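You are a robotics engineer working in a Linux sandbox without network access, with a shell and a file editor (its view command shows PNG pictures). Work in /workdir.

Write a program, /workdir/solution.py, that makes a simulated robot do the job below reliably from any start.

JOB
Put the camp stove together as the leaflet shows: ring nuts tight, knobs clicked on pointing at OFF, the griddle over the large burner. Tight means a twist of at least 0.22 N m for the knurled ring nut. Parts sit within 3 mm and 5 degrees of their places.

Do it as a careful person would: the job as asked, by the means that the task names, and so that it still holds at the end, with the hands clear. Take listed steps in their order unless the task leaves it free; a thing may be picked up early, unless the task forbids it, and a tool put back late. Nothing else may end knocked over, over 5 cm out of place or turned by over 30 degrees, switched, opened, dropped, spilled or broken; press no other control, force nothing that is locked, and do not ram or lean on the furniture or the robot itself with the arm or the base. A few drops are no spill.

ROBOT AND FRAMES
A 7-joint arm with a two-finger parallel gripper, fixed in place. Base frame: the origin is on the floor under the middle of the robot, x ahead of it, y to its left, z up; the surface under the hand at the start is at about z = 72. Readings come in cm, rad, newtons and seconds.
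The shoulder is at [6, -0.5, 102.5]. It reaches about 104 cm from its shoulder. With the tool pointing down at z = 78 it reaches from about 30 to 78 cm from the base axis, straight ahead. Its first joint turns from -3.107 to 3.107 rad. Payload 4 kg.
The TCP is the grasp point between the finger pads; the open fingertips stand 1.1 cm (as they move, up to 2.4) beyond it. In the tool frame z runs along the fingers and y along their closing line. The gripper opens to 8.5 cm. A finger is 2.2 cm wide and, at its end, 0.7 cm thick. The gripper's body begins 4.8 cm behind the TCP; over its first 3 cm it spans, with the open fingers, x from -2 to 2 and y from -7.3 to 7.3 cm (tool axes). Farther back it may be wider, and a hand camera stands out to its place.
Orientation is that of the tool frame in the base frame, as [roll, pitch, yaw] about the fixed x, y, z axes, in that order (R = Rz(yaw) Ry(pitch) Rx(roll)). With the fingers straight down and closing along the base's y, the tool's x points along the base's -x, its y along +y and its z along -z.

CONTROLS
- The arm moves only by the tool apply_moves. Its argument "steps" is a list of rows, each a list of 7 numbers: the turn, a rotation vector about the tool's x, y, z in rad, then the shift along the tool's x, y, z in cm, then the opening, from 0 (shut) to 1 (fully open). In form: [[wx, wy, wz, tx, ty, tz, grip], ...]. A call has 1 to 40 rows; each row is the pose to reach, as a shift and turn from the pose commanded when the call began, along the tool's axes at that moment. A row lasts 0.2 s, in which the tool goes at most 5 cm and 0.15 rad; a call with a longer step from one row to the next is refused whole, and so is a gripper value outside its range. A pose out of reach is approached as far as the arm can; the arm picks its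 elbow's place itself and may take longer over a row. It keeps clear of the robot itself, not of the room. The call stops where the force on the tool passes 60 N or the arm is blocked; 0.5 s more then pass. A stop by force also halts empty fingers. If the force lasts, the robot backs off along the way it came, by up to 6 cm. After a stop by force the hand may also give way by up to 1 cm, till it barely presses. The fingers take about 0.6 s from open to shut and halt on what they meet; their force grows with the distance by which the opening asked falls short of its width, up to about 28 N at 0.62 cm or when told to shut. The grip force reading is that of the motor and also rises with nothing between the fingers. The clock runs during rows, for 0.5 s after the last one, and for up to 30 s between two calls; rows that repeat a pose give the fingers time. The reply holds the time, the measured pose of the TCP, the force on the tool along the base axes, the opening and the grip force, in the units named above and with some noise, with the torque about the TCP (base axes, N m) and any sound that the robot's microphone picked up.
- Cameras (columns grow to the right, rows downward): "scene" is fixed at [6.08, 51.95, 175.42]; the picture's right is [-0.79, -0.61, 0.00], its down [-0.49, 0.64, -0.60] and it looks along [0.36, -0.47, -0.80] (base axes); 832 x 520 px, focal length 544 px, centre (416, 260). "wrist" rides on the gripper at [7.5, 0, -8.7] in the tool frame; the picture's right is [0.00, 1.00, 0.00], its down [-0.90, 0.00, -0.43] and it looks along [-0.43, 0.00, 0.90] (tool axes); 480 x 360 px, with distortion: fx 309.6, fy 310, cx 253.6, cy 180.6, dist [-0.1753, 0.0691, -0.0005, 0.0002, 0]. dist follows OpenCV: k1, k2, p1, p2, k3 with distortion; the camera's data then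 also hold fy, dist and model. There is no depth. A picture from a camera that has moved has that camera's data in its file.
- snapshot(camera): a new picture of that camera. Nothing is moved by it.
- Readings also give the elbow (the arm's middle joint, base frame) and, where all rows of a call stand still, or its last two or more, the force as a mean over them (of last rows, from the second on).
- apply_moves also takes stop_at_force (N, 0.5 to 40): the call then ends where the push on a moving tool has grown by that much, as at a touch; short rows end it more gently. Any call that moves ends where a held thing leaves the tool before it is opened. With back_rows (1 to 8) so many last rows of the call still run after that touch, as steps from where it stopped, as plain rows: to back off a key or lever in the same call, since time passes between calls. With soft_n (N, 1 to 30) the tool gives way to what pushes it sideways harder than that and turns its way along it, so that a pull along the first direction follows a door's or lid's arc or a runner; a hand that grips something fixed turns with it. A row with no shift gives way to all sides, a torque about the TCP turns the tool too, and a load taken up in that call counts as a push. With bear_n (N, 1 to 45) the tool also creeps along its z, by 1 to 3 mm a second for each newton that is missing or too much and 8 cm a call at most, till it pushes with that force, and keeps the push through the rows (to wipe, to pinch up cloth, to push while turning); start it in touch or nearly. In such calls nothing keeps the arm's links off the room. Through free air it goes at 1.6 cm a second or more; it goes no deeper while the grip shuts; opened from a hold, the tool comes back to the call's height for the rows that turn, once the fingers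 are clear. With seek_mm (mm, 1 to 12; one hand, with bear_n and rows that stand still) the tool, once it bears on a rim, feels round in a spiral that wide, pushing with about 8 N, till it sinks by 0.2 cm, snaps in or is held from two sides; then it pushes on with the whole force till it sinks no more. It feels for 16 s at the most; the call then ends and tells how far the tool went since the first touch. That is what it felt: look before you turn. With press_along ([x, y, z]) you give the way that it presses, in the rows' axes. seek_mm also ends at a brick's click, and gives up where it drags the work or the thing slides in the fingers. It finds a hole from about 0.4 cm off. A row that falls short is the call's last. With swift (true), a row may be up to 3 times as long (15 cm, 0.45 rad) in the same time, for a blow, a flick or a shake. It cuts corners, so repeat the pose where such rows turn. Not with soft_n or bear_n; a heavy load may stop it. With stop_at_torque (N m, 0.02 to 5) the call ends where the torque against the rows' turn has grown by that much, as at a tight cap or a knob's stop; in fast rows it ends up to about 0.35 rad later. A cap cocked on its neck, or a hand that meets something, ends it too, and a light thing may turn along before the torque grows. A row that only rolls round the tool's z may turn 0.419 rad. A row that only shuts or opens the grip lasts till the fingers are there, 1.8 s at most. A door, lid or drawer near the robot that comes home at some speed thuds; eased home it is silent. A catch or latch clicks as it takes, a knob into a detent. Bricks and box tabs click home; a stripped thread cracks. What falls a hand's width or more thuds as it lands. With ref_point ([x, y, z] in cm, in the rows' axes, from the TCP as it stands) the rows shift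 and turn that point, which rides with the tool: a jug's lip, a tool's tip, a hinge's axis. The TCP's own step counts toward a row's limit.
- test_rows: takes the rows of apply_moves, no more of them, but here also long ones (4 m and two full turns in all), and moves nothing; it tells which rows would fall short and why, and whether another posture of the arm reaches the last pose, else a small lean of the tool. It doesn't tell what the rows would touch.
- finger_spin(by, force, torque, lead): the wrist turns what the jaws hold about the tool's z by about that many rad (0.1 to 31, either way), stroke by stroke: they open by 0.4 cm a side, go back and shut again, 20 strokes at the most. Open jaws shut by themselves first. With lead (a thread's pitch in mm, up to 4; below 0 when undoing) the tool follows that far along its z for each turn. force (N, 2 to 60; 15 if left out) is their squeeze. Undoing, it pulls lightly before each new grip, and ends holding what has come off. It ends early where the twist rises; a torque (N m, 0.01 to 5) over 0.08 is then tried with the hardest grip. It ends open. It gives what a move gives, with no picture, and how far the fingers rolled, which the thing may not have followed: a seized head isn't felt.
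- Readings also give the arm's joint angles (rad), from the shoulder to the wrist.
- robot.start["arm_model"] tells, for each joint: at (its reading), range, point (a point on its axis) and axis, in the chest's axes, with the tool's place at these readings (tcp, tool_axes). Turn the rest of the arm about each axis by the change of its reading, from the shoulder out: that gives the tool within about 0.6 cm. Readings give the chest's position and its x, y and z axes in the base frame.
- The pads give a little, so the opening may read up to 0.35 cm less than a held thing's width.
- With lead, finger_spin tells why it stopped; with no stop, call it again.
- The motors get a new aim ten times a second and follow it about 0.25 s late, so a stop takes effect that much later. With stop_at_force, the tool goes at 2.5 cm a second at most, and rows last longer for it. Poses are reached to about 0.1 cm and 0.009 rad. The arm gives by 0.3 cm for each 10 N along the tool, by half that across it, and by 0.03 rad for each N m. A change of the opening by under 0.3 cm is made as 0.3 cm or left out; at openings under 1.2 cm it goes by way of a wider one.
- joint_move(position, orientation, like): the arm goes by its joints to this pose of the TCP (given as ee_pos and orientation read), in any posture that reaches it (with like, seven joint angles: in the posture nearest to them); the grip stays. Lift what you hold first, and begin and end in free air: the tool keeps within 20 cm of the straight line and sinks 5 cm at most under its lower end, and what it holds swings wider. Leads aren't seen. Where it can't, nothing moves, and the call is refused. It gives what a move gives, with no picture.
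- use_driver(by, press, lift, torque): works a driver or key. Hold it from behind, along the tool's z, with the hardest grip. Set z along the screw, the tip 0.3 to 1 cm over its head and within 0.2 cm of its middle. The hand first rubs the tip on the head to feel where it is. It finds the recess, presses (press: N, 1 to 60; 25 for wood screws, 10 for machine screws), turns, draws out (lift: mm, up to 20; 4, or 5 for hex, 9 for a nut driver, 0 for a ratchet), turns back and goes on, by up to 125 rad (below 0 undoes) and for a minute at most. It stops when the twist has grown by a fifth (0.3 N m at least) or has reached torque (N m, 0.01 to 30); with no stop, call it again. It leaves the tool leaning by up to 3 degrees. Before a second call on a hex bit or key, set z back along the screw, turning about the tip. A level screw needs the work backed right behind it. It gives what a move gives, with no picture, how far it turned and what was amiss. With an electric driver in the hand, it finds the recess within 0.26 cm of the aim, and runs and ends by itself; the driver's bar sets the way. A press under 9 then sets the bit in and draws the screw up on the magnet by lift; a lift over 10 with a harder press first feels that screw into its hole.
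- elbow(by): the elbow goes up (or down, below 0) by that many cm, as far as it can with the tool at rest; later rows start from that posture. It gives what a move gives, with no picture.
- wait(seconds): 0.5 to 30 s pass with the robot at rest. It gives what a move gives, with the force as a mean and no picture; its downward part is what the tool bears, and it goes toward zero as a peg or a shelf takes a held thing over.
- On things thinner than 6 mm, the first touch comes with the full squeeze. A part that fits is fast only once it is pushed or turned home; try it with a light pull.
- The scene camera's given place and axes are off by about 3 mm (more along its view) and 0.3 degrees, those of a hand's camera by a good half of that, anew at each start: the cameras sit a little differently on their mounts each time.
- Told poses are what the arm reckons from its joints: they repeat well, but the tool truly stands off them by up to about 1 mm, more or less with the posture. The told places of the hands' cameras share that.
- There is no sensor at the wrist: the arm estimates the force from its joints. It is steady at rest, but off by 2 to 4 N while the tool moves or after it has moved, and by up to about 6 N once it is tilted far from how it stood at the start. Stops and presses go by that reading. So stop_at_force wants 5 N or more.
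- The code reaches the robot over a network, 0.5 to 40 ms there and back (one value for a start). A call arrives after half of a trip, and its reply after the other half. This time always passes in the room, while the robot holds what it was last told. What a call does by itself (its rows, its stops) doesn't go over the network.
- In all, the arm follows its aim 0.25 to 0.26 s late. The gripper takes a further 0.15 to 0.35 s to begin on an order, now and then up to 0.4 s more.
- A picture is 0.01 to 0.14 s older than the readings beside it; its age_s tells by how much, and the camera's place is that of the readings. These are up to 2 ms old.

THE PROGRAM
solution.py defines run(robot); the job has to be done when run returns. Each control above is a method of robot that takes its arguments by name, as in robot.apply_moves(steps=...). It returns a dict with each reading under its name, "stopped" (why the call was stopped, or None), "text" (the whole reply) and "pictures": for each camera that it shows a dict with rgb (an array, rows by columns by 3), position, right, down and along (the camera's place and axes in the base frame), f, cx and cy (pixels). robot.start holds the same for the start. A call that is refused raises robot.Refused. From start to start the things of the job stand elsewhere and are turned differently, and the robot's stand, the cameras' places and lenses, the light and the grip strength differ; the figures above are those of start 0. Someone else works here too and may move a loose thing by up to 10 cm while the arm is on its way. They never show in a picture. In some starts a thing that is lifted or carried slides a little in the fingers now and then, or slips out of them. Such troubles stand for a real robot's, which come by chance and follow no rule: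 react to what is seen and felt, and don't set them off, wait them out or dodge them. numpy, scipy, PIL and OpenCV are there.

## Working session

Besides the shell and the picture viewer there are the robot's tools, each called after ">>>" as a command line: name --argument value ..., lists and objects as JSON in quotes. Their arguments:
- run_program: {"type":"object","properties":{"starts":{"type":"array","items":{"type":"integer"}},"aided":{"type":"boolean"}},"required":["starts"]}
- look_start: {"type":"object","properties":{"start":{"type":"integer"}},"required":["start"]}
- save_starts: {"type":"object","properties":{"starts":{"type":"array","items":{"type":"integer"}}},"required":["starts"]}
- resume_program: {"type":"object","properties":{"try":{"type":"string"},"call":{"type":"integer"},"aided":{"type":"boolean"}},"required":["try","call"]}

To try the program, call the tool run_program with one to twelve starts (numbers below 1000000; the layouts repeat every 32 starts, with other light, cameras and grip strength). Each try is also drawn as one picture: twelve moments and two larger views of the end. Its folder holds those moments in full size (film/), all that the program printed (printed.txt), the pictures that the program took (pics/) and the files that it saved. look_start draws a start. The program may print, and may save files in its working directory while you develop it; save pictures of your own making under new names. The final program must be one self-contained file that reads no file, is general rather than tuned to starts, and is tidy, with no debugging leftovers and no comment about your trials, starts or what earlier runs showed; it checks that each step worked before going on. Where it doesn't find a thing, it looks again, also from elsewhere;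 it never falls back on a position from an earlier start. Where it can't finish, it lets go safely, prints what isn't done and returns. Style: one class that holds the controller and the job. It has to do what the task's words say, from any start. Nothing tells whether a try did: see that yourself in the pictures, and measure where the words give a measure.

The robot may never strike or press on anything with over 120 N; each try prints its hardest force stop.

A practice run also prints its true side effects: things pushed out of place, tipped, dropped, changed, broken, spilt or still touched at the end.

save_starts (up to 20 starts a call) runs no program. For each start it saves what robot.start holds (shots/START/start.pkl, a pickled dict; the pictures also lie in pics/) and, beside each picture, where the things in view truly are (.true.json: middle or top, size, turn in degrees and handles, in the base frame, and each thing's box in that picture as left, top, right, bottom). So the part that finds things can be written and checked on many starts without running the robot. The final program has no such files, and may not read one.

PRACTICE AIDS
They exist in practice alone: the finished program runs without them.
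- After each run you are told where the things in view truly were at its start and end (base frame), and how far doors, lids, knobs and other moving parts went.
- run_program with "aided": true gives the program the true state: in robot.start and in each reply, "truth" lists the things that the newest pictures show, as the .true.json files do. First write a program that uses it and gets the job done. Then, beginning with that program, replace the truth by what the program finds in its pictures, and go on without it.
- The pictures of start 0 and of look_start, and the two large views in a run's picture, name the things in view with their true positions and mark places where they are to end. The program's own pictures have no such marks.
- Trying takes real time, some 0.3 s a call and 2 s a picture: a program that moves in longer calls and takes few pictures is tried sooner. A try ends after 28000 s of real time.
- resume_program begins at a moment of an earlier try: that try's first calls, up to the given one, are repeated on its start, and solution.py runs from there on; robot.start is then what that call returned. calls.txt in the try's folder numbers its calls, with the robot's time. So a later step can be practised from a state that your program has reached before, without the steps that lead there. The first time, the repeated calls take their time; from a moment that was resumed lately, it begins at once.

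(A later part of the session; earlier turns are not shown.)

```bash
cd /workdir; ls; ls runs | tail -5; wc -l src/*; cat tools/build.py
```

```text
pics
runs
shots
solution.py
src
start0
tmp
tools
042_start176
042_start177
042_start178
042_start179
042_start180
   86 src/10_geometry.py
  153 src/20_outlines.py
   24 src/25_hand.py
  256 src/30_vision.py
   86 src/32_strays.py
   90 src/35_fixtures.py
  215 src/40_space.py
  127 src/45_steps.py
  789 src/50_job.py
 1826 total
"""build.py [final | dbg | resume RUN STEP]"""
import sys, glob, pickle, base64
src=''.join(open(f).read() for f in sorted(glob.glob('/workdir/src/[0-8]*.py')))
mode=sys.argv[1] if len(sys.argv)>1 else 'dbg'
if mode!='final':
    dbg=open('/workdir/tools/dbg.py').read()
    if mode=='resume':
        n,state=pickle.load(open(f'/workdir/runs/{sys.argv[2]}/meta.pkl','rb'))['step'+sys.argv[3]]
        dbg=dbg.replace('_RESUME = None',f'_RESUME = ({n}, {base64.b64encode(state)!r}, {int(sys.argv[4]) if sys.argv[4:] else 99})'); print('resume at call',n)
    import os
    src+=dbg+(open(os.environ['X']).read() if os.environ.get('X') else '')
compile(src,'solution.py','exec')
open('/workdir/solution.py','w').write(src)
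```

```bash
cd /workdir; cat src/10_geometry.py src/20_outlines.py src/25_hand.py
```

```text
"""Assembles the camp stove in the order of its leaflet.

Lengths are in cm and angles in rad. Poses are 4 x 4 matrices; a part's origin is the middle of its
underside. The stove's origin is the middle of its deck, x toward the small burner, y to the back.
"""
import contextlib
import itertools
import math
from types import SimpleNamespace

import cv2
import numpy as np
from scipy import ndimage
from scipy.spatial.transform import Rotation

PI = math.pi
UP = np.array([0.0, 0.0, 1.0])
TABLE_Z = 72.0


# ------------------------------------------------------------------ poses

def shift(x=0.0, y=0.0, z=0.0):
    pose = np.eye(4)
    pose[:3, 3] = x, y, z
    return pose


def turn(x=0.0, y=0.0, z=0.0):
    pose = np.eye(4)
    pose[:3, :3] = cv2.Rodrigues(np.array([x, y, z], float))[0]
    return pose


def nudge(step):
    return shift(*step[:3]) @ turn(*step[3:])


def nudges(steps):
    poses = np.tile(np.eye(4), (len(steps), 1, 1))
    poses[:, :3, :3], poses[:, :3, 3] = Rotation.from_rotvec(steps[:, 3:]).as_matrix(), steps[:, :3]
    return poses


def standing(x, y, z, yaw=0.0):
    return shift(x, y, z) @ turn(z=yaw)


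def inverse(pose):
    return np.linalg.inv(pose)


def carry(pose, points):
    return points @ pose[:3, :3].T + pose[:3, 3]


def wrap(angle, period=2 * PI):
    return (angle + period / 2) % period - period / 2


def yaw_of(pose):
    return math.atan2(pose[1, 0] - pose[0, 1], pose[0, 0] + pose[1, 1])


def tilt_of(pose):
    return np.arccos(np.clip(pose[..., 2, 2], -1, 1))


def rotvec_of(pose):
    return Rotation.from_matrix(pose[:3, :3]).as_rotvec()


def apart(a, b):
    """Distance of two poses as seen from above."""
    return float(np.hypot(*(a[:2, 3] - b[:2, 3])))


def alike(a, b, distance, angle):
    change = inverse(a) @ b
    return np.linalg.norm(change[:3, 3]) < distance and np.linalg.norm(rotvec_of(change)) < angle


def corners(x0, x1, y0, y1, z0, z1):
    return np.array([(x, y, z) for x in (x0, x1) for y in (y0, y1) for z in (z0, z1)], float)


# ------------------------------------------------------------------ outlines
# An outline has one row for each edge point: its place, the edge's direction, and a direction
# that must face the camera for the point to be seen.

ABOVE, NEAR, FAR = (0, 1), (1, 0), (-1, 0)


def circle(radius, z, facing=ABOVE, at=(0.0, 0.0)):
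    """A level circle; facing is the outward and the upward share of the direction from which it is seen."""
    count = int(np.clip(18 * radius, 16, 64))
    angle = np.arange(count) * 2 * PI / count
    out = np.c_[np.cos(angle), np.sin(angle), np.zeros(count)]
    return np.c_[out * radius + (*at, z), np.cross(UP, out), facing[0] * out + facing[1] * UP]


def turned_outline(profile):
    """The edges of a turned body, seen from any side; its profile runs outward, up and back in."""
    return np.vstack([circle(radius, z, (z1 - z0, r0 - r1)) for (r0, z0), (r1, z1) in zip(profile, profile[1:])
                      for radius, z in ((r0, z0), (r1, z1)) if radius > 0])


def line(start, end, facing=UP, spacing=0.5):
    start, end = np.array(start, float), np.array(end, float)
    length = np.linalg.norm(end - start)
    count = max(2, round(length / spacing))
    share = (np.arange(count)[:, None] + 1) / (count + 1)
    return np.c_[start + share * (end - start), np.tile([*(end - start) / length, *facing], (count, 1))]


def polygon(points, spacing=0.5):
    return np.vstack([line(a, b, UP, spacing) for a, b in zip(points, points[1:] + points[:1])])


def rectangle(x0, x1, y0, y1, z, spacing=0.5):
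    return polygon([(x0, y0, z), (x1, y0, z), (x1, y1, z), (x0, y1, z)], spacing)


def block_outline(half_x, half_y, bottom, top, spacing):
    """The silhouette of a block: top edges on the far sides, bottom edges on the near ones."""
    edges = []
    for out, reach, half in (((1, 0), half_x, half_y), ((-1, 0), half_x, half_y),
                             ((0, 1), half_y, half_x), ((0, -1), half_y, half_x)):
        out = np.array([*out, 0.0])
        along = np.cross(UP, out) * half
        for z, facing in ((top, -out), (bottom, out)):
            middle = out * reach + UP * z
            edges.append(line(middle - along, middle + along, facing, spacing))
    return np.vstack(edges)


def placed(pose, outline):
    axes = pose[:3, :3].T
    return np.c_[carry(pose, outline[:, :3]), outline[:, 3:6] @ axes, outline[:, 6:] @ axes]


def repeated(outline, times):
    return np.vstack([placed(turn(z=2 * PI * k / times), outline) for k in range(times)])


def shield_outline(length):
    half, corner = length / 2, 1.2
    edges = [line((corner - half, y, 10), (half - corner, y, 10)) for y in (-0.11, 0.11)]
    for x in (-half, half):
        for side in (-1, 1):
            y = 0.11 * side
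            edges.append(line((x, y, 2.5), (x, y, 10 - corner), (0, -side, 0)))
    return np.vstack(edges)


def resting_poses(profile, middle):
    """The poses of a turned body that lies on each edge of its profile, its middle over the origin."""
    poses = []
    for (r0, z0), (r1, z1) in zip(profile, profile[1:]):
        pose = turn(y=math.atan2(z1 - z0, r1 - r0))
        poses.append(shift(-(pose @ middle)[0, 3], 0.0, -carry(pose, np.array([r0, 0.0, z0]))[2]) @ pose)
    return poses


def kind_of(name, colour, patch, profile, circles, marks=None, symmetry=0, height=None):
    """Describes a round part.

    patch is the inner radius and the height of its coloured face, and circles are the edges that
    show best while it stands upright; marks show its yaw, and repeat symmetry times in a turn.
    """
    radius, top = np.max(profile, axis=0)
    rounds, middle = np.vstack([circle(*c) for c in circles]), shift(z=top / 2)
    marks = None if marks is None else repeated(marks, symmetry)
    return SimpleNamespace(
        name=name, family=name.split()[-1], colour=colour, radius=radius, height=height or top, patch=patch,
        middle=middle, rests=resting_poses(profile, middle) if radius < 3 else [np.eye(4)],
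        face=circle((radius + patch[0]) / 2, patch[1])[:, :3], body=turned_outline(profile), rounds=rounds,
        marks=marks, symmetry=symmetry, outline=rounds if marks is None else np.vstack([rounds, marks]))


def cup_kind(size, r):
    return kind_of(f'{size} burner cup', 'silver', (0.0, 2.3),
                   [(0.96, 0), (1.42, 0), (r, 1.6), (r, 2.5), (r - 0.25, 2.5)],
                   [(r, 2.5), (r - 0.25, 2.5), (r - 0.43, 1.7, FAR)])


def ring_kind(size, r):
    return kind_of(f'{size} flame ring', 'brass', (r - 0.7, 1.3),
                   [(r - 0.85, 0), (r - 0.55, 0), (r, 0.58), (r, 1.5), (r - 0.66, 1.5)],
                   [(r, 1.5), (r - 0.66, 1.5), (r, 0.6, NEAR)])


def top_kind(size, r):
    return kind_of(f'{size} burner top', 'dark', (0.0, 0.9),
                   [(0, 0), (r - 1.07, 0), (r, 0.55), (r, 1.17), (0, 1.3)], [(r, 1.17, FAR), (r, 0.5, NEAR)])


def shield_kind(size, length):
    return SimpleNamespace(name=f'{size} wind shield', family='shield', radius=length / 2, height=10.0,
                           symmetry=2, outline=shield_outline(length))


BOWL = kind_of('drip bowl', 'silver', (1.2, 1.0), [(2.2, 0), (4.4, 1.4), (4.13, 1.4), (1.16, 0.28)],
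               [(4.4, 1.4), (4.13, 1.4), (1.16, 0.28)])
NUT = kind_of('ring nut', 'brass', (1.05, 0.9), [(1.27, 0), (1.7, 0), (1.7, 1.1), (1.27, 1.1)],
              [(1.7, 1.1), (1.27, 1.1), (1.7, 0.0, NEAR)])
CUPS = cup_kind('large', 2.6), cup_kind('small', 1.9)
RINGS = ring_kind('large', 2.6), ring_kind('small', 1.9)
TOPS = top_kind('large', 2.7), top_kind('small', 2.0)
SUPPORT = kind_of('pan support', 'dark', (4.4, 0.8), [(5.2, 0), (5.2, 1.55), (4.47, 1.55), (4.47, 0)],
                  [(5.2, 1.55, FAR), (4.47, 1.55, NEAR), (5.2, 0.0, NEAR), (4.47, 0.0, FAR)],
                  rectangle(3.1, 5.15, -0.225, 0.225, 6.6, 0.25), 4, 6.6)
KNOB = kind_of('knob', 'red', (0.4, 1.1), [(0.35, 0), (1.6, 0), (1.39, 2.04), (0, 2.04)],
               [(1.39, 2.04, FAR), (1.6, 0.0, NEAR)],
               polygon([(1.2, 0, 2.17), (-0.12, 0.4, 2.17), (-0.12, -0.4, 2.17)], 0.15), 1, 2.17)
GRIDDLE = kind_of('griddle', 'dark', (0.0, 0.5), [(5.7, 0), (5.7, 1.0), (0, 1.0)], [(5.7, 1.0)],
                  rectangle(4.98, 5.38, -1.1, 1.1, 3.6, 0.2), 2, 3.6)
SHORT_SHIELD, LONG_SHIELD = shield_kind('short', 11.0), shield_kind('long', 25.0)
CONTRASTS = {'brass': (1, 0, -1), 'red': (1, -1, 0), 'silver': (-1, 0, 1), 'dark': (-0.5, -0.5, 0)}
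ROUND_KINDS = [BOWL, NUT, *CUPS, *RINGS, *TOPS, SUPPORT, KNOB, GRIDDLE]

DECK_Z = TABLE_Z + 5.0
POSTS = (-7.2, 1.5), (7.2, 1.5)
SPINDLES = (-4.0, -7.7), (4.0, -7.7)
STOVE_BODY = block_outline(14.95, 9.95, -4.9, -0.1, 1.0)
STOVE_POSTS = np.vstack([circle(0.6, 2.9, at=at) for at in POSTS])
STOVE_WASHERS = np.vstack([circle(0.7, 0.3, at=at) for at in SPINDLES])
STOVE_ARROWS = np.vstack([polygon([(x, -5.5, 0), (x + 0.35, -4.54, 0), (x - 0.35, -4.54, 0)], 0.2)
                          for x, _ in SPINDLES])

RACK_SLOTS = ((SHORT_SHIELD, shift(-7.35, -2.1, 1.0)), (SHORT_SHIELD, shift(7.35, -2.1, 1.0)),
              (LONG_SHIELD, shift(0.0, 2.1, 1.0)))
SLOT_DEPTH = 1.8
RACK_BLOCK = block_outline(14.1, 3.6, 0.0, 2.2, 1.0)

LEAFLET_BOARD = shift(z=0.2) @ turn(x=math.radians(60.5))
LEAFLET = placed(LEAFLET_BOARD, rectangle(-20.8, 20.8, 0.0, 30.3, 0.0, 1.0))


# ------------------------------------------------------------------ the hand

FULL_OPENING = 8.5
CAMERA_IN_HAND = np.array([7.5, 0.0, -8.7])
CAMERA_SLANT = math.atan2(0.43, 0.90)


def fingertip(width):
    """How far the fingertips stand beyond the TCP at an opening."""
    return math.sqrt(5.5 ** 2 - ((width - 1.3) / 2) ** 2) - 3.09


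def finger_hulls(width):
    """Convex pieces of both fingers, in the tool frame."""
    tip, gap = fingertip(width), width / 2
    pad = np.vstack([corners(-1.1, 1.1, gap, gap + 0.75, tip - 0.1, tip),
                     corners(-1.1, 1.1, gap, gap + 1.45, tip - 4.0, tip - 3.8)])
    knuckle = np.vstack([corners(-1.4, 1.4, gap + 0.3, gap + 1.7, tip - 4.0, tip - 3.8),
                         corners(-2.0, 2.0, gap + 0.1, gap + 3.0, tip - 6.2, tip - 5.0)])
    link = np.vstack([corners(-2.0, 2.0, gap + 0.1, gap + 3.0, tip - 6.2, tip - 5.0),
                      corners(-2.0, 2.0, 0.6, 6.3 + 0.12 * width, -7.8, -6.5)])
    return [hull * (1, side, 1) for side in (-1, 1) for hull in (pad, knuckle, link)]
```

```bash
cd /workdir; cat src/30_vision.py src/32_strays.py src/35_fixtures.py
```

```text
# ------------------------------------------------------------------ vision

def make_view(picture, mount):
    """A picture with its camera; mount corrects the told place of the camera."""
    told = shift(*picture['position'])
    u, _, vt = np.linalg.svd(np.array([picture['right'], picture['down'], picture['along']], float).T)
    told[:3, :3] = u @ vt
    rgb = cv2.GaussianBlur(np.asarray(picture['rgb'], np.float32), (0, 0), 0.7)
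    clear = np.zeros(rgb.shape[:2], np.float32)
    clear[3:-3, 3:-3] = 1
    return SimpleNamespace(
        rgb=rgb, tone=np.sqrt(rgb / rgb.mean()), clear=clear, fields={}, told=told, pose=told @ mount,
        focal=np.array([picture['f'], picture.get('fy', picture['f'])]),
        centre=np.array([picture['cx'], picture['cy']]) - 0.5, lens=picture.get('dist', (0.0,) * 5))


def project(view, points):
    local = (points - view.pose[:3, 3]) @ view.pose[:3, :3]
    depth = np.maximum(local[..., 2], 0.3 * np.hypot(local[..., 0], local[..., 1]) + 1e-6)
    x, y = local[..., 0] / depth, local[..., 1] / depth
    k1, k2, p1, p2, k3 = view.lens
    r2 = x * x + y * y
    gain = 1 + r2 * (k1 + r2 * (k2 + r2 * k3))
    return np.stack([x * gain + 2 * p1 * x * y + p2 * (r2 + 2 * x * x),
                     y * gain + 2 * p2 * x * y + p1 * (r2 + 2 * y * y)], -1) * view.focal + view.centre


def sample(image, pixels, method=cv2.INTER_LINEAR):
    """Image values at the given pixels; zero outside the picture."""
    grid = np.ascontiguousarray(pixels if pixels.ndim == 3 else pixels[None], np.float32)
    return cv2.remap(image, grid, None, method).reshape(pixels.shape[:-1] + image.shape[2:])


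def copy_of(view):
    return SimpleNamespace(**{**vars(view), 'clear': view.clear.copy(), 'fields': {}})


def blank_out(view, points, grow=5):
    """Marks the part of a view that a convex body hides."""
    hull = cv2.convexHull(project(view, points).round().astype(np.int32))
    cv2.fillConvexPoly(view.clear, hull, 0)
    cv2.polylines(view.clear, [hull], True, 0, grow)


def level_grid(middle, half, cell, z):
    steps = np.arange(-half, half, cell)
    x, y = np.meshgrid(middle[0] + steps, middle[1] + steps)
    return np.stack([x, y, np.full_like(x, z)], -1)


def edge_field(tone, faint=0.012):
    """Edge directions as doubled angles, of nearly unit length wherever an edge is distinct."""
    dx, dy = (cv2.Sobel(tone, cv2.CV_32F, *order, scale=0.125) for order in ((1, 0), (0, 1)))
    xx, yy, xy = (dx * dx).mean(2), (dy * dy).mean(2), (dx * dy).mean(2)
    return np.dstack([xx - yy, 2 * xy]) / (xx + yy + faint ** 2)[..., None]


def image_edges(view, points, directions):
    """The pixels of edge points and the normals of the edges in the picture."""
    pixels = project(view, points)
    along = project(view, points + 0.02 * directions) - pixels
    along /= np.linalg.norm(along, axis=-1, keepdims=True) + 1e-9
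    return pixels, np.stack([along[..., 1], -along[..., 0]], -1)


def agreement(views, outline, poses, blur):
    """For each pose, how well the outline agrees with the edges in the views."""
    axes = poses[:, :3, :3].transpose(0, 2, 1)
    points, directions, facing = (outline[:, k:k + 3] @ axes for k in (0, 3, 6))
    points += poses[:, None, :3, 3]
    score = np.zeros(len(poses))
    for view in views:
        if blur not in view.fields:
            view.fields[blur] = cv2.GaussianBlur(edge_field(view.tone) * view.clear[..., None], (0, 0), blur)
        pixels, normal = image_edges(view, points, directions)
        field = sample(view.fields[blur], pixels)
        nx, ny = normal[..., 0], normal[..., 1]
        seen = ((view.pose[:3, 3] - points) * facing).sum(-1) > 0
        along = field[..., 0] * (nx * nx - ny * ny) + field[..., 1] * 2 * nx * ny
        score += (along * seen).sum(1) / (seen.sum(1) + 1e-9)
    return score


def ranked(views, outline, poses, blur=1.0):
    """The poses, sorted by how well the outline agrees with the edges in the views."""
    poses = np.asarray(poses)
    return poses[np.argsort(-agreement(views, outline, poses, blur))]


def distinct(poses, distance, count):
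    """The first few of the poses that lie apart from each other."""
    chosen = []
    for pose in poses[:300]:
        if len(chosen) < count and all(apart(pose, other) > distance for other in chosen):
            chosen.append(pose)
    return chosen


def poses_around(pose, *spans):
    """A grid of poses; each span is (axis from 0 to 5, half width, step) in the pose's own axes."""
    steps = [np.linspace(-half, half, 2 * round(half / step) + 1) for _, half, step in spans]
    grid = np.zeros((math.prod(map(len, steps)), 6))
    grid[:, [span[0] for span in spans]] = np.stack(np.meshgrid(*steps), -1).reshape(len(grid), -1)
    return pose @ nudges(grid)


def match_edges(view, outline, reach):
    """For the visible points of a placed outline: how far off the picture's edge is, in pixels."""
    points = outline[:, :3]
    pixels, normal = image_edges(view, points, outline[:, 3:6])
    facing = ((view.pose[:3, 3] - points) * outline[:, 6:]).sum(1) > 0
    seen = facing & (sample(view.clear, pixels) > 0.99)
    if not seen.any():
        return None
    points, pixels, normal = points[seen], pixels[seen], normal[seen]
    offsets = np.arange(-reach - 0.75, reach + 0.76, 0.25)
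    across = pixels[:, None] + offsets[:, None] * normal[:, None]
    along = (normal[:, ::-1] * (1, -1))[:, None]
    strips = [sample(view.tone, across + k * along, cv2.INTER_CUBIC) for k in (-1, 0, 1)]
    profile = sum(strips) / 3
    slope = np.sqrt(((profile[:, 4:] - profile[:, :-4]) ** 2).mean(2))
    askew = ((strips[2] - strips[0])[:, 3:-3] ** 2).mean(2)
    left, middle, right, offsets = slope[:, :-2], slope[:, 1:-1], slope[:, 2:], offsets[3:-3]
    peaks = np.where((middle >= left) & (middle > right), middle * np.exp(-(offsets / reach) ** 2), 0)
    pick = np.arange(len(points)), peaks.argmax(1)
    left, middle, right = left[pick], middle[pick], right[pick]
    gap = offsets[pick[1]] + 0.125 * np.clip((left - right) / np.minimum(left - 2 * middle + right, -1e-9), -1, 1)
    pull = np.stack([((project(view, points + 0.01 * axis) - pixels) * normal).sum(1) / 0.01
                     for axis in np.eye(3)], 1)
    return SimpleNamespace(points=points, gap=gap, pull=pull, facing=facing.sum(),
                           trust=(peaks[pick] > 0) * middle ** 2 / (middle ** 2 + askew[pick] + 0.012 ** 2))


def leverage(match, frame):
    """How the matched points move across their edges when they are nudged along a frame's axes."""
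    axes = frame[:3, :3]
    return np.c_[match.pull @ axes, np.cross(match.points - frame[:3, 3], match.pull) @ axes]


def fit(views, outline, pose, spread, reach=3.0, mount_spread=(0,) * 6):
    """Fits an outline to the edges in the views.

    spread gives the doubt about the pose along and about its own axes; mount_spread frees the
    camera's mount in the same way. Returns the pose, the share of the visible outline that lies
    on edges (match), the share of the outline that is visible (seen) and the mount's correction.
    """
    spread = np.array([*spread, *mount_spread], float)
    total, mount = np.zeros(12), np.eye(4)
    views = [SimpleNamespace(**vars(view)) for view in views]
    for width in (reach, reach, (reach + 1.5) / 2, 1.5, 1.5, 1.5, 1.5):
        edges = placed(pose, outline)
        found = [(view, match) for view in views for match in [match_edges(view, edges, width)] if match]
        if not found:
            return SimpleNamespace(pose=pose, match=0.0, seen=0.0, mount=mount)
        rows = np.vstack([np.c_[leverage(match, pose), -leverage(match, view.pose)] for view, match in found])
        rows *= spread
        gap, trust = (np.concatenate([getattr(match, key) for _, match in found]) for key in ('gap', 'trust'))
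        step = np.zeros(12)
        for _ in range(3):
            weight = trust / (1 + ((gap - rows @ step) / (0.35 * width)) ** 2)
            step = np.linalg.solve((rows.T * weight) @ rows + np.eye(12), (rows.T * weight) @ gap - total)
        total += step
        pose, remount = pose @ nudge(step[:6] * spread[:6]), nudge(step[6:] * spread[6:])
        mount = mount @ remount
        for view in views:
            view.pose = view.pose @ remount
    return SimpleNamespace(pose=pose, match=float(np.mean(trust / (1 + (gap / 0.9) ** 4))), mount=mount,
                           seen=len(gap) / sum(match.facing for _, match in found))


def colours_at(view, points):
    pixels = project(view, points)
    return sample(view.rgb, pixels)[sample(view.clear, pixels) > 0.99] + 1


def has_colour(rgb, table, colour):
    """Whether colours, judged against the table's, are of the one named; silver may glare white."""
    red, green, blue = np.moveaxis(rgb / table, -1, 0)
    ruddy, grey = green < 0.65 * red, (blue > red) & (green >= 0.65 * red) & (green < 1.5 * red)
    return {'red': ruddy, 'brass': ~ruddy & (blue < 0.75 * red), 'dark': grey & (green < 0.8),
            'silver': grey & (green > 0.66) | (rgb.min(-1) > max(235, 1.1 * table.min()))}[colour]


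def looks_like(view, kind, pose, table_colour):
    """Whether a part at the pose has its kind's colour, and plain table round it."""
    face = colours_at(view, carry(pose, kind.face))
    rim = placed(pose, circle(kind.radius + 1.5, 0.0, FAR))
    behind = ((view.pose[:3, 3] - rim[:, :3]) * rim[:, 6:]).sum(1) > 0
    around = colours_at(view, rim[:, :3] + behind[:, None] * UP * kind.patch[1])
    if min(len(face), len(around)) < 6:
        return False
    pale = around[around.sum(1) >= np.median(around.sum(1))]
    table = np.median(pale, axis=0)
    plain = np.mean(np.abs(np.log(pale / table)).max(1) < 0.12) >= 0.6
    warmth = np.log(table / table_colour) @ (1, 0, -1)
    return bool(plain and warmth > -0.15 and has_colour(np.median(face, axis=0), table, kind.colour))


def colour_peaks(view, kind, middle, half, cell):
    """Places on the table where a patch of the kind's size and colour stands out."""
    inner, height = kind.patch
    grid = level_grid(middle, half, cell, TABLE_Z + height)
    pixels = project(view, grid)
    clear = (sample(view.clear, pixels) > 0.99).astype(np.float32)
    channel = np.log(sample(view.rgb, pixels) + 8) @ np.float32(CONTRASTS[kind.colour]) * clear
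    size = math.ceil((kind.radius + 1.5) / cell)
    radius = np.hypot(*np.mgrid[-size:size + 1, -size:size + 1]) * cell
    face = (radius >= inner) & (radius <= kind.radius)
    around = ~face & (np.abs(radius - kind.radius) > 0.4) & (radius < kind.radius + 1.5)
    cover, means = 1.0, []
    for zone in (face, around):
        zone = np.float32(zone / zone.sum())
        share = cv2.filter2D(clear, -1, zone)
        means.append(cv2.filter2D(channel, -1, zone) / (share + 1e-6))
        cover = np.minimum(cover, share)
    score = (means[0] - means[1]) * (cover > 0.45)
    peaks = (score == ndimage.maximum_filter(score, size)) & (score > 0.05)
    return grid[peaks][np.argsort(-score[peaks])[:14], :2]


def refine_part(views, kind, pose, slack=0.9):
    """Fits a part that stands upright near the pose, and finds its yaw if it has one."""
    poses = ranked(views, kind.rounds, poses_around(pose, (0, slack, 0.15), (1, slack, 0.15)))
    found = max((fit(views, kind.rounds, start, (1, 1, 0, 0, 0, 0), 2.0)
                 for start in (pose, *distinct(poses, 0.28, 3))), key=lambda found: found.match)
    if kind.symmetry and found.match > 0.4:
        pose = ranked(views, kind.marks, poses_around(found.pose, (5, PI / kind.symmetry, 0.03)))[0]
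        found.pose = fit(views, kind.outline, pose, (1, 1, 0, 0, 0, 0.3), 2.0).pose
    return found


def fit_pointer(view, knob):
    """Fits the pointer on a knob that may have turned a little from its pose."""
    poses = poses_around(knob, (0, 0.32, 0.08), (1, 0.32, 0.08), (5, 0.6, 0.05))
    return fit([view], KNOB.marks, ranked([view], KNOB.marks, poses, 1.5)[0], (0.3, 0.3, 0, 0, 0, 0.2))


def spot_parts(view, table_colour):
    """The round parts that a view may show on the table; a place may get several kinds.

    Those that are not upright have the kind's colour but not its outline.
    """
    eye, gaze = view.pose[:3, 3], view.pose[:3, 2]
    distance = (eye[2] - TABLE_Z) / max(-gaze[2], 0.5)
    parts = []
    for kind in ROUND_KINDS:
        for x, y in colour_peaks(view, kind, eye + gaze * distance, min(distance, 60.0), 0.3):
            if looks_like(view, kind, shift(x, y, TABLE_Z), table_colour):
                found = refine_part([view], kind, shift(x, y, TABLE_Z))
                upright = found.match > 0.45 and found.seen > 0.7 and looks_like(view, kind, found.pose, table_colour)
                weight = found.match ** 2 * found.seen * 50 / np.linalg.norm(found.pose[:3, 3] - eye)
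                parts.append(SimpleNamespace(kind=kind, pose=found.pose, match=found.match, upright=upright,
                                             weight=weight))
    return parts


def colour_share(views, masks, points, poses):
    """For each pose, the share of the visible points that lies on the masks; small if few are visible."""
    points = points @ poses[:, :3, :3].transpose(0, 2, 1) + poses[:, None, :3, 3]
    totals = sum(sample(np.dstack([mask * view.clear, view.clear]), project(view, points)).mean(1)
                 for view, mask in zip(views, masks))
    return totals[:, 0] / np.maximum(totals[:, 1], 1.7)


def varied(poses, count, distance, angle):
    """The first few of the poses that differ from each other in their place or their axis."""
    chosen = []
    while len(poses) and len(chosen) < count:
        chosen.append(poses[0])
        change = np.linalg.norm(poses[:, :3, 2:] - poses[0, :3, 2:], axis=1)
        poses = poses[(change > (angle, distance)).any(1)]
    return np.array(chosen).reshape(-1, 4, 4)


def likely_poses(views, masks, kind, place):
    """Poses of a part's middle that suit the masks and the edges, from a narrowing random search."""
    rng, small = np.random.default_rng(0), kind.radius < 3
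    body, face = placed(inverse(kind.middle), kind.body), carry(inverse(kind.middle), kind.face[::len(kind.face) // 8])
    shell = body[::3, :4] * (1, 1, 1, 0)

    def support(poses, blur):
        share = colour_share(views, [cv2.dilate(mask, np.ones((2 * blur - 1,) * 2)) for mask in masks], face, poses)
        return share * (small or tilt_of(poses) < 0.7) * (lowest(poses, shell) > TABLE_Z - 0.6)

    pool = []
    for _ in range(12):
        places = rng.normal(place[:2], 7.0 if small else 3.5, (25000, 2))
        poses = nudges(np.c_[places, np.zeros(25000), rng.normal(0, 1.3 if small else 0.25, (25000, 3)) * (1, 1, 0)])
        poses[:, 2, 3] = TABLE_Z + 12 * rng.random(25000) ** 2 - lowest(poses, shell)
        pool.append(poses[support(poses, 5) > rng.uniform(0.4, 0.9, 25000)])
    poses = np.concatenate(pool)[:25000]
    for blur, spread in ((4, 0.0), (3, 0.45), (2, 0.3), (2, 0.2), (1, 0.12)):
        if len(poses):
            if spread:
                steps = rng.normal(0, spread, (len(poses) * 40, 6)) * (1, 1, 1, *[1.2 / kind.radius] * 2, 0)
                poses = np.concatenate([poses, np.repeat(poses, 40, axis=0) @ nudges(steps)])
            score = agreement(views, body[::len(body) // 50], poses, blur) * support(poses, blur) ** 2
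            poses = varied(poses[np.argsort(-score)[:np.sum(score > 0)]], 250, 0.8, 0.45)
    return poses


def fit_tumbled(views, kind, pose):
    """Fits a part near a pose, whichever way its axis points."""
    found = fit(views, placed(inverse(kind.middle), kind.body), pose @ kind.middle, (0.4, 0.4, 0.4, 0.15, 0.15, 0))
    found.pose = found.pose @ inverse(kind.middle)
    return found


def fit_resting(views, kind, rest, place):
    """Fits a part that lies in a resting posture with its middle over a place on the floor."""
    outline, headed = placed(rest, kind.body), abs(rest[2, 2]) < 0.99
    poses = poses_around(shift(*place), (0, 0.9, 0.3), (1, 0.9, 0.3), (5, PI * headed, PI / 12))
    found = fit(views, outline, ranked(views, outline[::2], poses, 2)[0], (0.5, 0.5, 0, 0, 0, 0.2 * headed))
    found.pose, found.match = found.pose @ rest, found.match + 0.04
    return found


def hunt(views, kind, place, table_colour, stove, others):
    """Finds a fallen part near a place, in any posture and at any height; others are known to be there too."""
    masks = [np.float32(has_colour(view.rgb + 1, table_colour * (1, 1, 1.08), kind.colour)) for view in views]
    rivals = [other for other in others if other.kind.family != 'shield' and other.kind.colour == kind.colour]
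    unexplained = [SimpleNamespace(**{**vars(view), 'clear': np.ones_like(view.clear)}) for view in views]
    for view, other in itertools.product(unexplained, rivals):
        blank_out(view, carry(other.pose, other.kind.body[:, :3]))
    poses = likely_poses(views, [mask * (0.7 + 0.3 * view.clear) for mask, view in zip(masks, unexplained)], kind, place)
    fits = []
    for spot in distinct(poses, 1.3 * kind.radius, 3):
        here = [pose for pose in poses if apart(pose, spot) < kind.radius][:6]
        here += [spot @ turn(x=PI) @ shift(z=z) for z in (-0.35, 0.0, 0.35) if kind.radius < 3]
        fits += [fit_tumbled(views, kind, pose @ inverse(kind.middle)) for pose in here]
        floor = DECK_Z if spot[2, 3] > DECK_Z - 1 else TABLE_Z
        fits += [fit_resting(views, kind, rest, (*spot[:2, 3], floor)) for rest in kind.rests]
    masks = [cv2.dilate(mask, np.ones((3, 3))) for mask in masks]
    for found in fits:
        gaps = [np.linalg.norm((found.pose @ kind.middle - other.pose @ other.kind.middle)[:3, 3]) for other in rivals]
        points = carry(found.pose, kind.body[:, :3])
        floors = np.where(box_distance(points, stove, (15, 10)) < -0.5, DECK_Z - 0.5, TABLE_Z - 0.3)
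        possible = min(gaps, default=9) > 1 and np.all(points[:, 2] > floors)
        found.match *= colour_share(views, masks, kind.face, found.pose[None])[0] * possible
    return max(fits, key=lambda found: found.match, default=None)


GREENNESS = np.float32([-2, 1, 1])


def make_mosaic(views, z=TABLE_Z + 3, cell=0.5):
    """The logarithm of the colours round the robot as seen from above, the steepest view counting most."""
    grid = level_grid((36.0, 0.0), 100.0, cell, z)
    total, weights = 0.0, 0.0
    for view in views:
        pixels, rays = project(view, grid), view.pose[:3, 3] - grid
        weight = (sample(view.clear, pixels) > 0.99) * (rays[..., 2] / np.linalg.norm(rays, axis=2)) ** 8
        total, weights = total + np.log(sample(view.rgb, pixels) + 8) * weight[..., None], weights + weight
    colour = np.float32(total / (weights[..., None] + 1e-12))
    green, known = colour @ GREENNESS, weights > 0
    return SimpleNamespace(grid=grid, cell=cell, colour=colour, known=known, green=green - np.median(green[known]))


def greener(mosaic, colour):
    """How much greener than a colour each place of a mosaic is."""
    return (mosaic.colour - np.log(colour + 8)) @ GREENNESS


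def box_distance(points, pose, half):
    """Signed distance of points from a box about a pose; with two half sizes, as seen from above."""
    beyond = np.abs(carry(inverse(pose), points)[..., :len(half)]) - half
    return np.linalg.norm(np.maximum(beyond, 0), axis=-1) + np.minimum(beyond.max(-1), 0)


def find_patch(mosaic, channel, half):
    """The pose on the table, good to half a turn, of the rectangle that stands out most in a channel."""
    offsets = level_grid((0, 0), math.ceil(np.hypot(*half) + 4), mosaic.cell, 0.0)
    best = -np.inf, None
    for yaw in np.arange(0, PI, PI / 24):
        distance = box_distance(offsets, turn(z=yaw), half)
        patch, around = distance < 0, (distance > 0.5) & (distance < 4)
        kernel = np.float32(patch / patch.sum() - 0.6 * around / around.sum())
        score = cv2.filter2D(np.float32(channel * mosaic.known), -1, kernel, borderType=cv2.BORDER_CONSTANT)
        if score.max() > best[0]:
            best = score.max(), standing(*mosaic.grid.reshape(-1, 3)[score.argmax(), :2], TABLE_Z, yaw)
    return best[1]


def find_table(mosaic, stove):
    """The table's convex outline, from the colour that surrounds the stove, and that colour."""
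    distance = box_distance(mosaic.grid, stove, (15, 10))
    around = mosaic.known & (distance > 3) & (distance < 14)
    light = mosaic.colour.mean(2)
    around &= light > np.median(light[around])
    offset = mosaic.colour - np.median(mosaic.colour[around], axis=0)
    alike = mosaic.known & (np.ptp(offset, axis=2) < 0.08) & (np.abs(offset[..., 1]) < 0.35)
    labels, _ = ndimage.label(ndimage.binary_opening(alike, iterations=3))
    touching = np.bincount(labels[around], minlength=labels.max() + 1) > 40
    touching[0] = False
    hull = cv2.convexHull(np.float32(mosaic.grid[touching[labels], :2]))
    return hull, np.exp(np.median(mosaic.colour[around], axis=0)) - 8


def inside(hull, points):
    """How far points lie inside a convex outline."""
    corner = hull[:, 0].astype(float)
    side = np.roll(corner, -1, axis=0) - corner
    inward = side[:, ::-1] * (-1, 1) / np.linalg.norm(side, axis=1, keepdims=True)
    return (points[..., :2] @ inward.T - (corner * inward).sum(1)).min(-1)


def lock_on(views, outline, guesses, slack, slack_yaw):
    """Fits a big standing thing that lies within the slack of one of the guessed poses."""
    coarse = (0, slack[0], 0.7), (1, slack[1], 0.5), (5, slack_yaw, 0.035)
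    fine = (0, 0.6, 0.3), (1, 0.4, 0.2), (5, 0.03, 0.015)
    results = []
    for guess in guesses:
        poses = ranked(views, outline[::max(1, len(outline) // 110)], poses_around(guess, *coarse), 2.0)
        for pose in distinct(poses, 1.2, 4):
            pose = ranked(views, outline, poses_around(pose, *fine))[0]
            results.append(fit(views, outline, pose, (1, 1, 0, 0, 0, 0.1)))
    return max(results, key=lambda found: found.match * math.sqrt(found.seen))


def both_ways(pose, before=None):
    """A pose and its half turn; if the thing's pose before is known, only the one that points that way."""
    return [way for way in (pose, pose @ turn(z=PI)) if before is None or way[:3, 0] @ before[:3, 0] > 0]


def facing_views(views, pose, count=3):
    """The views that have the pose nearest to their middle."""
    def off_centre(view):
        ray = pose[:3, 3] - view.pose[:3, 3]
        return -(ray @ view.pose[:3, 2]) / np.linalg.norm(ray)
    return sorted(views, key=off_centre)[:count]
```

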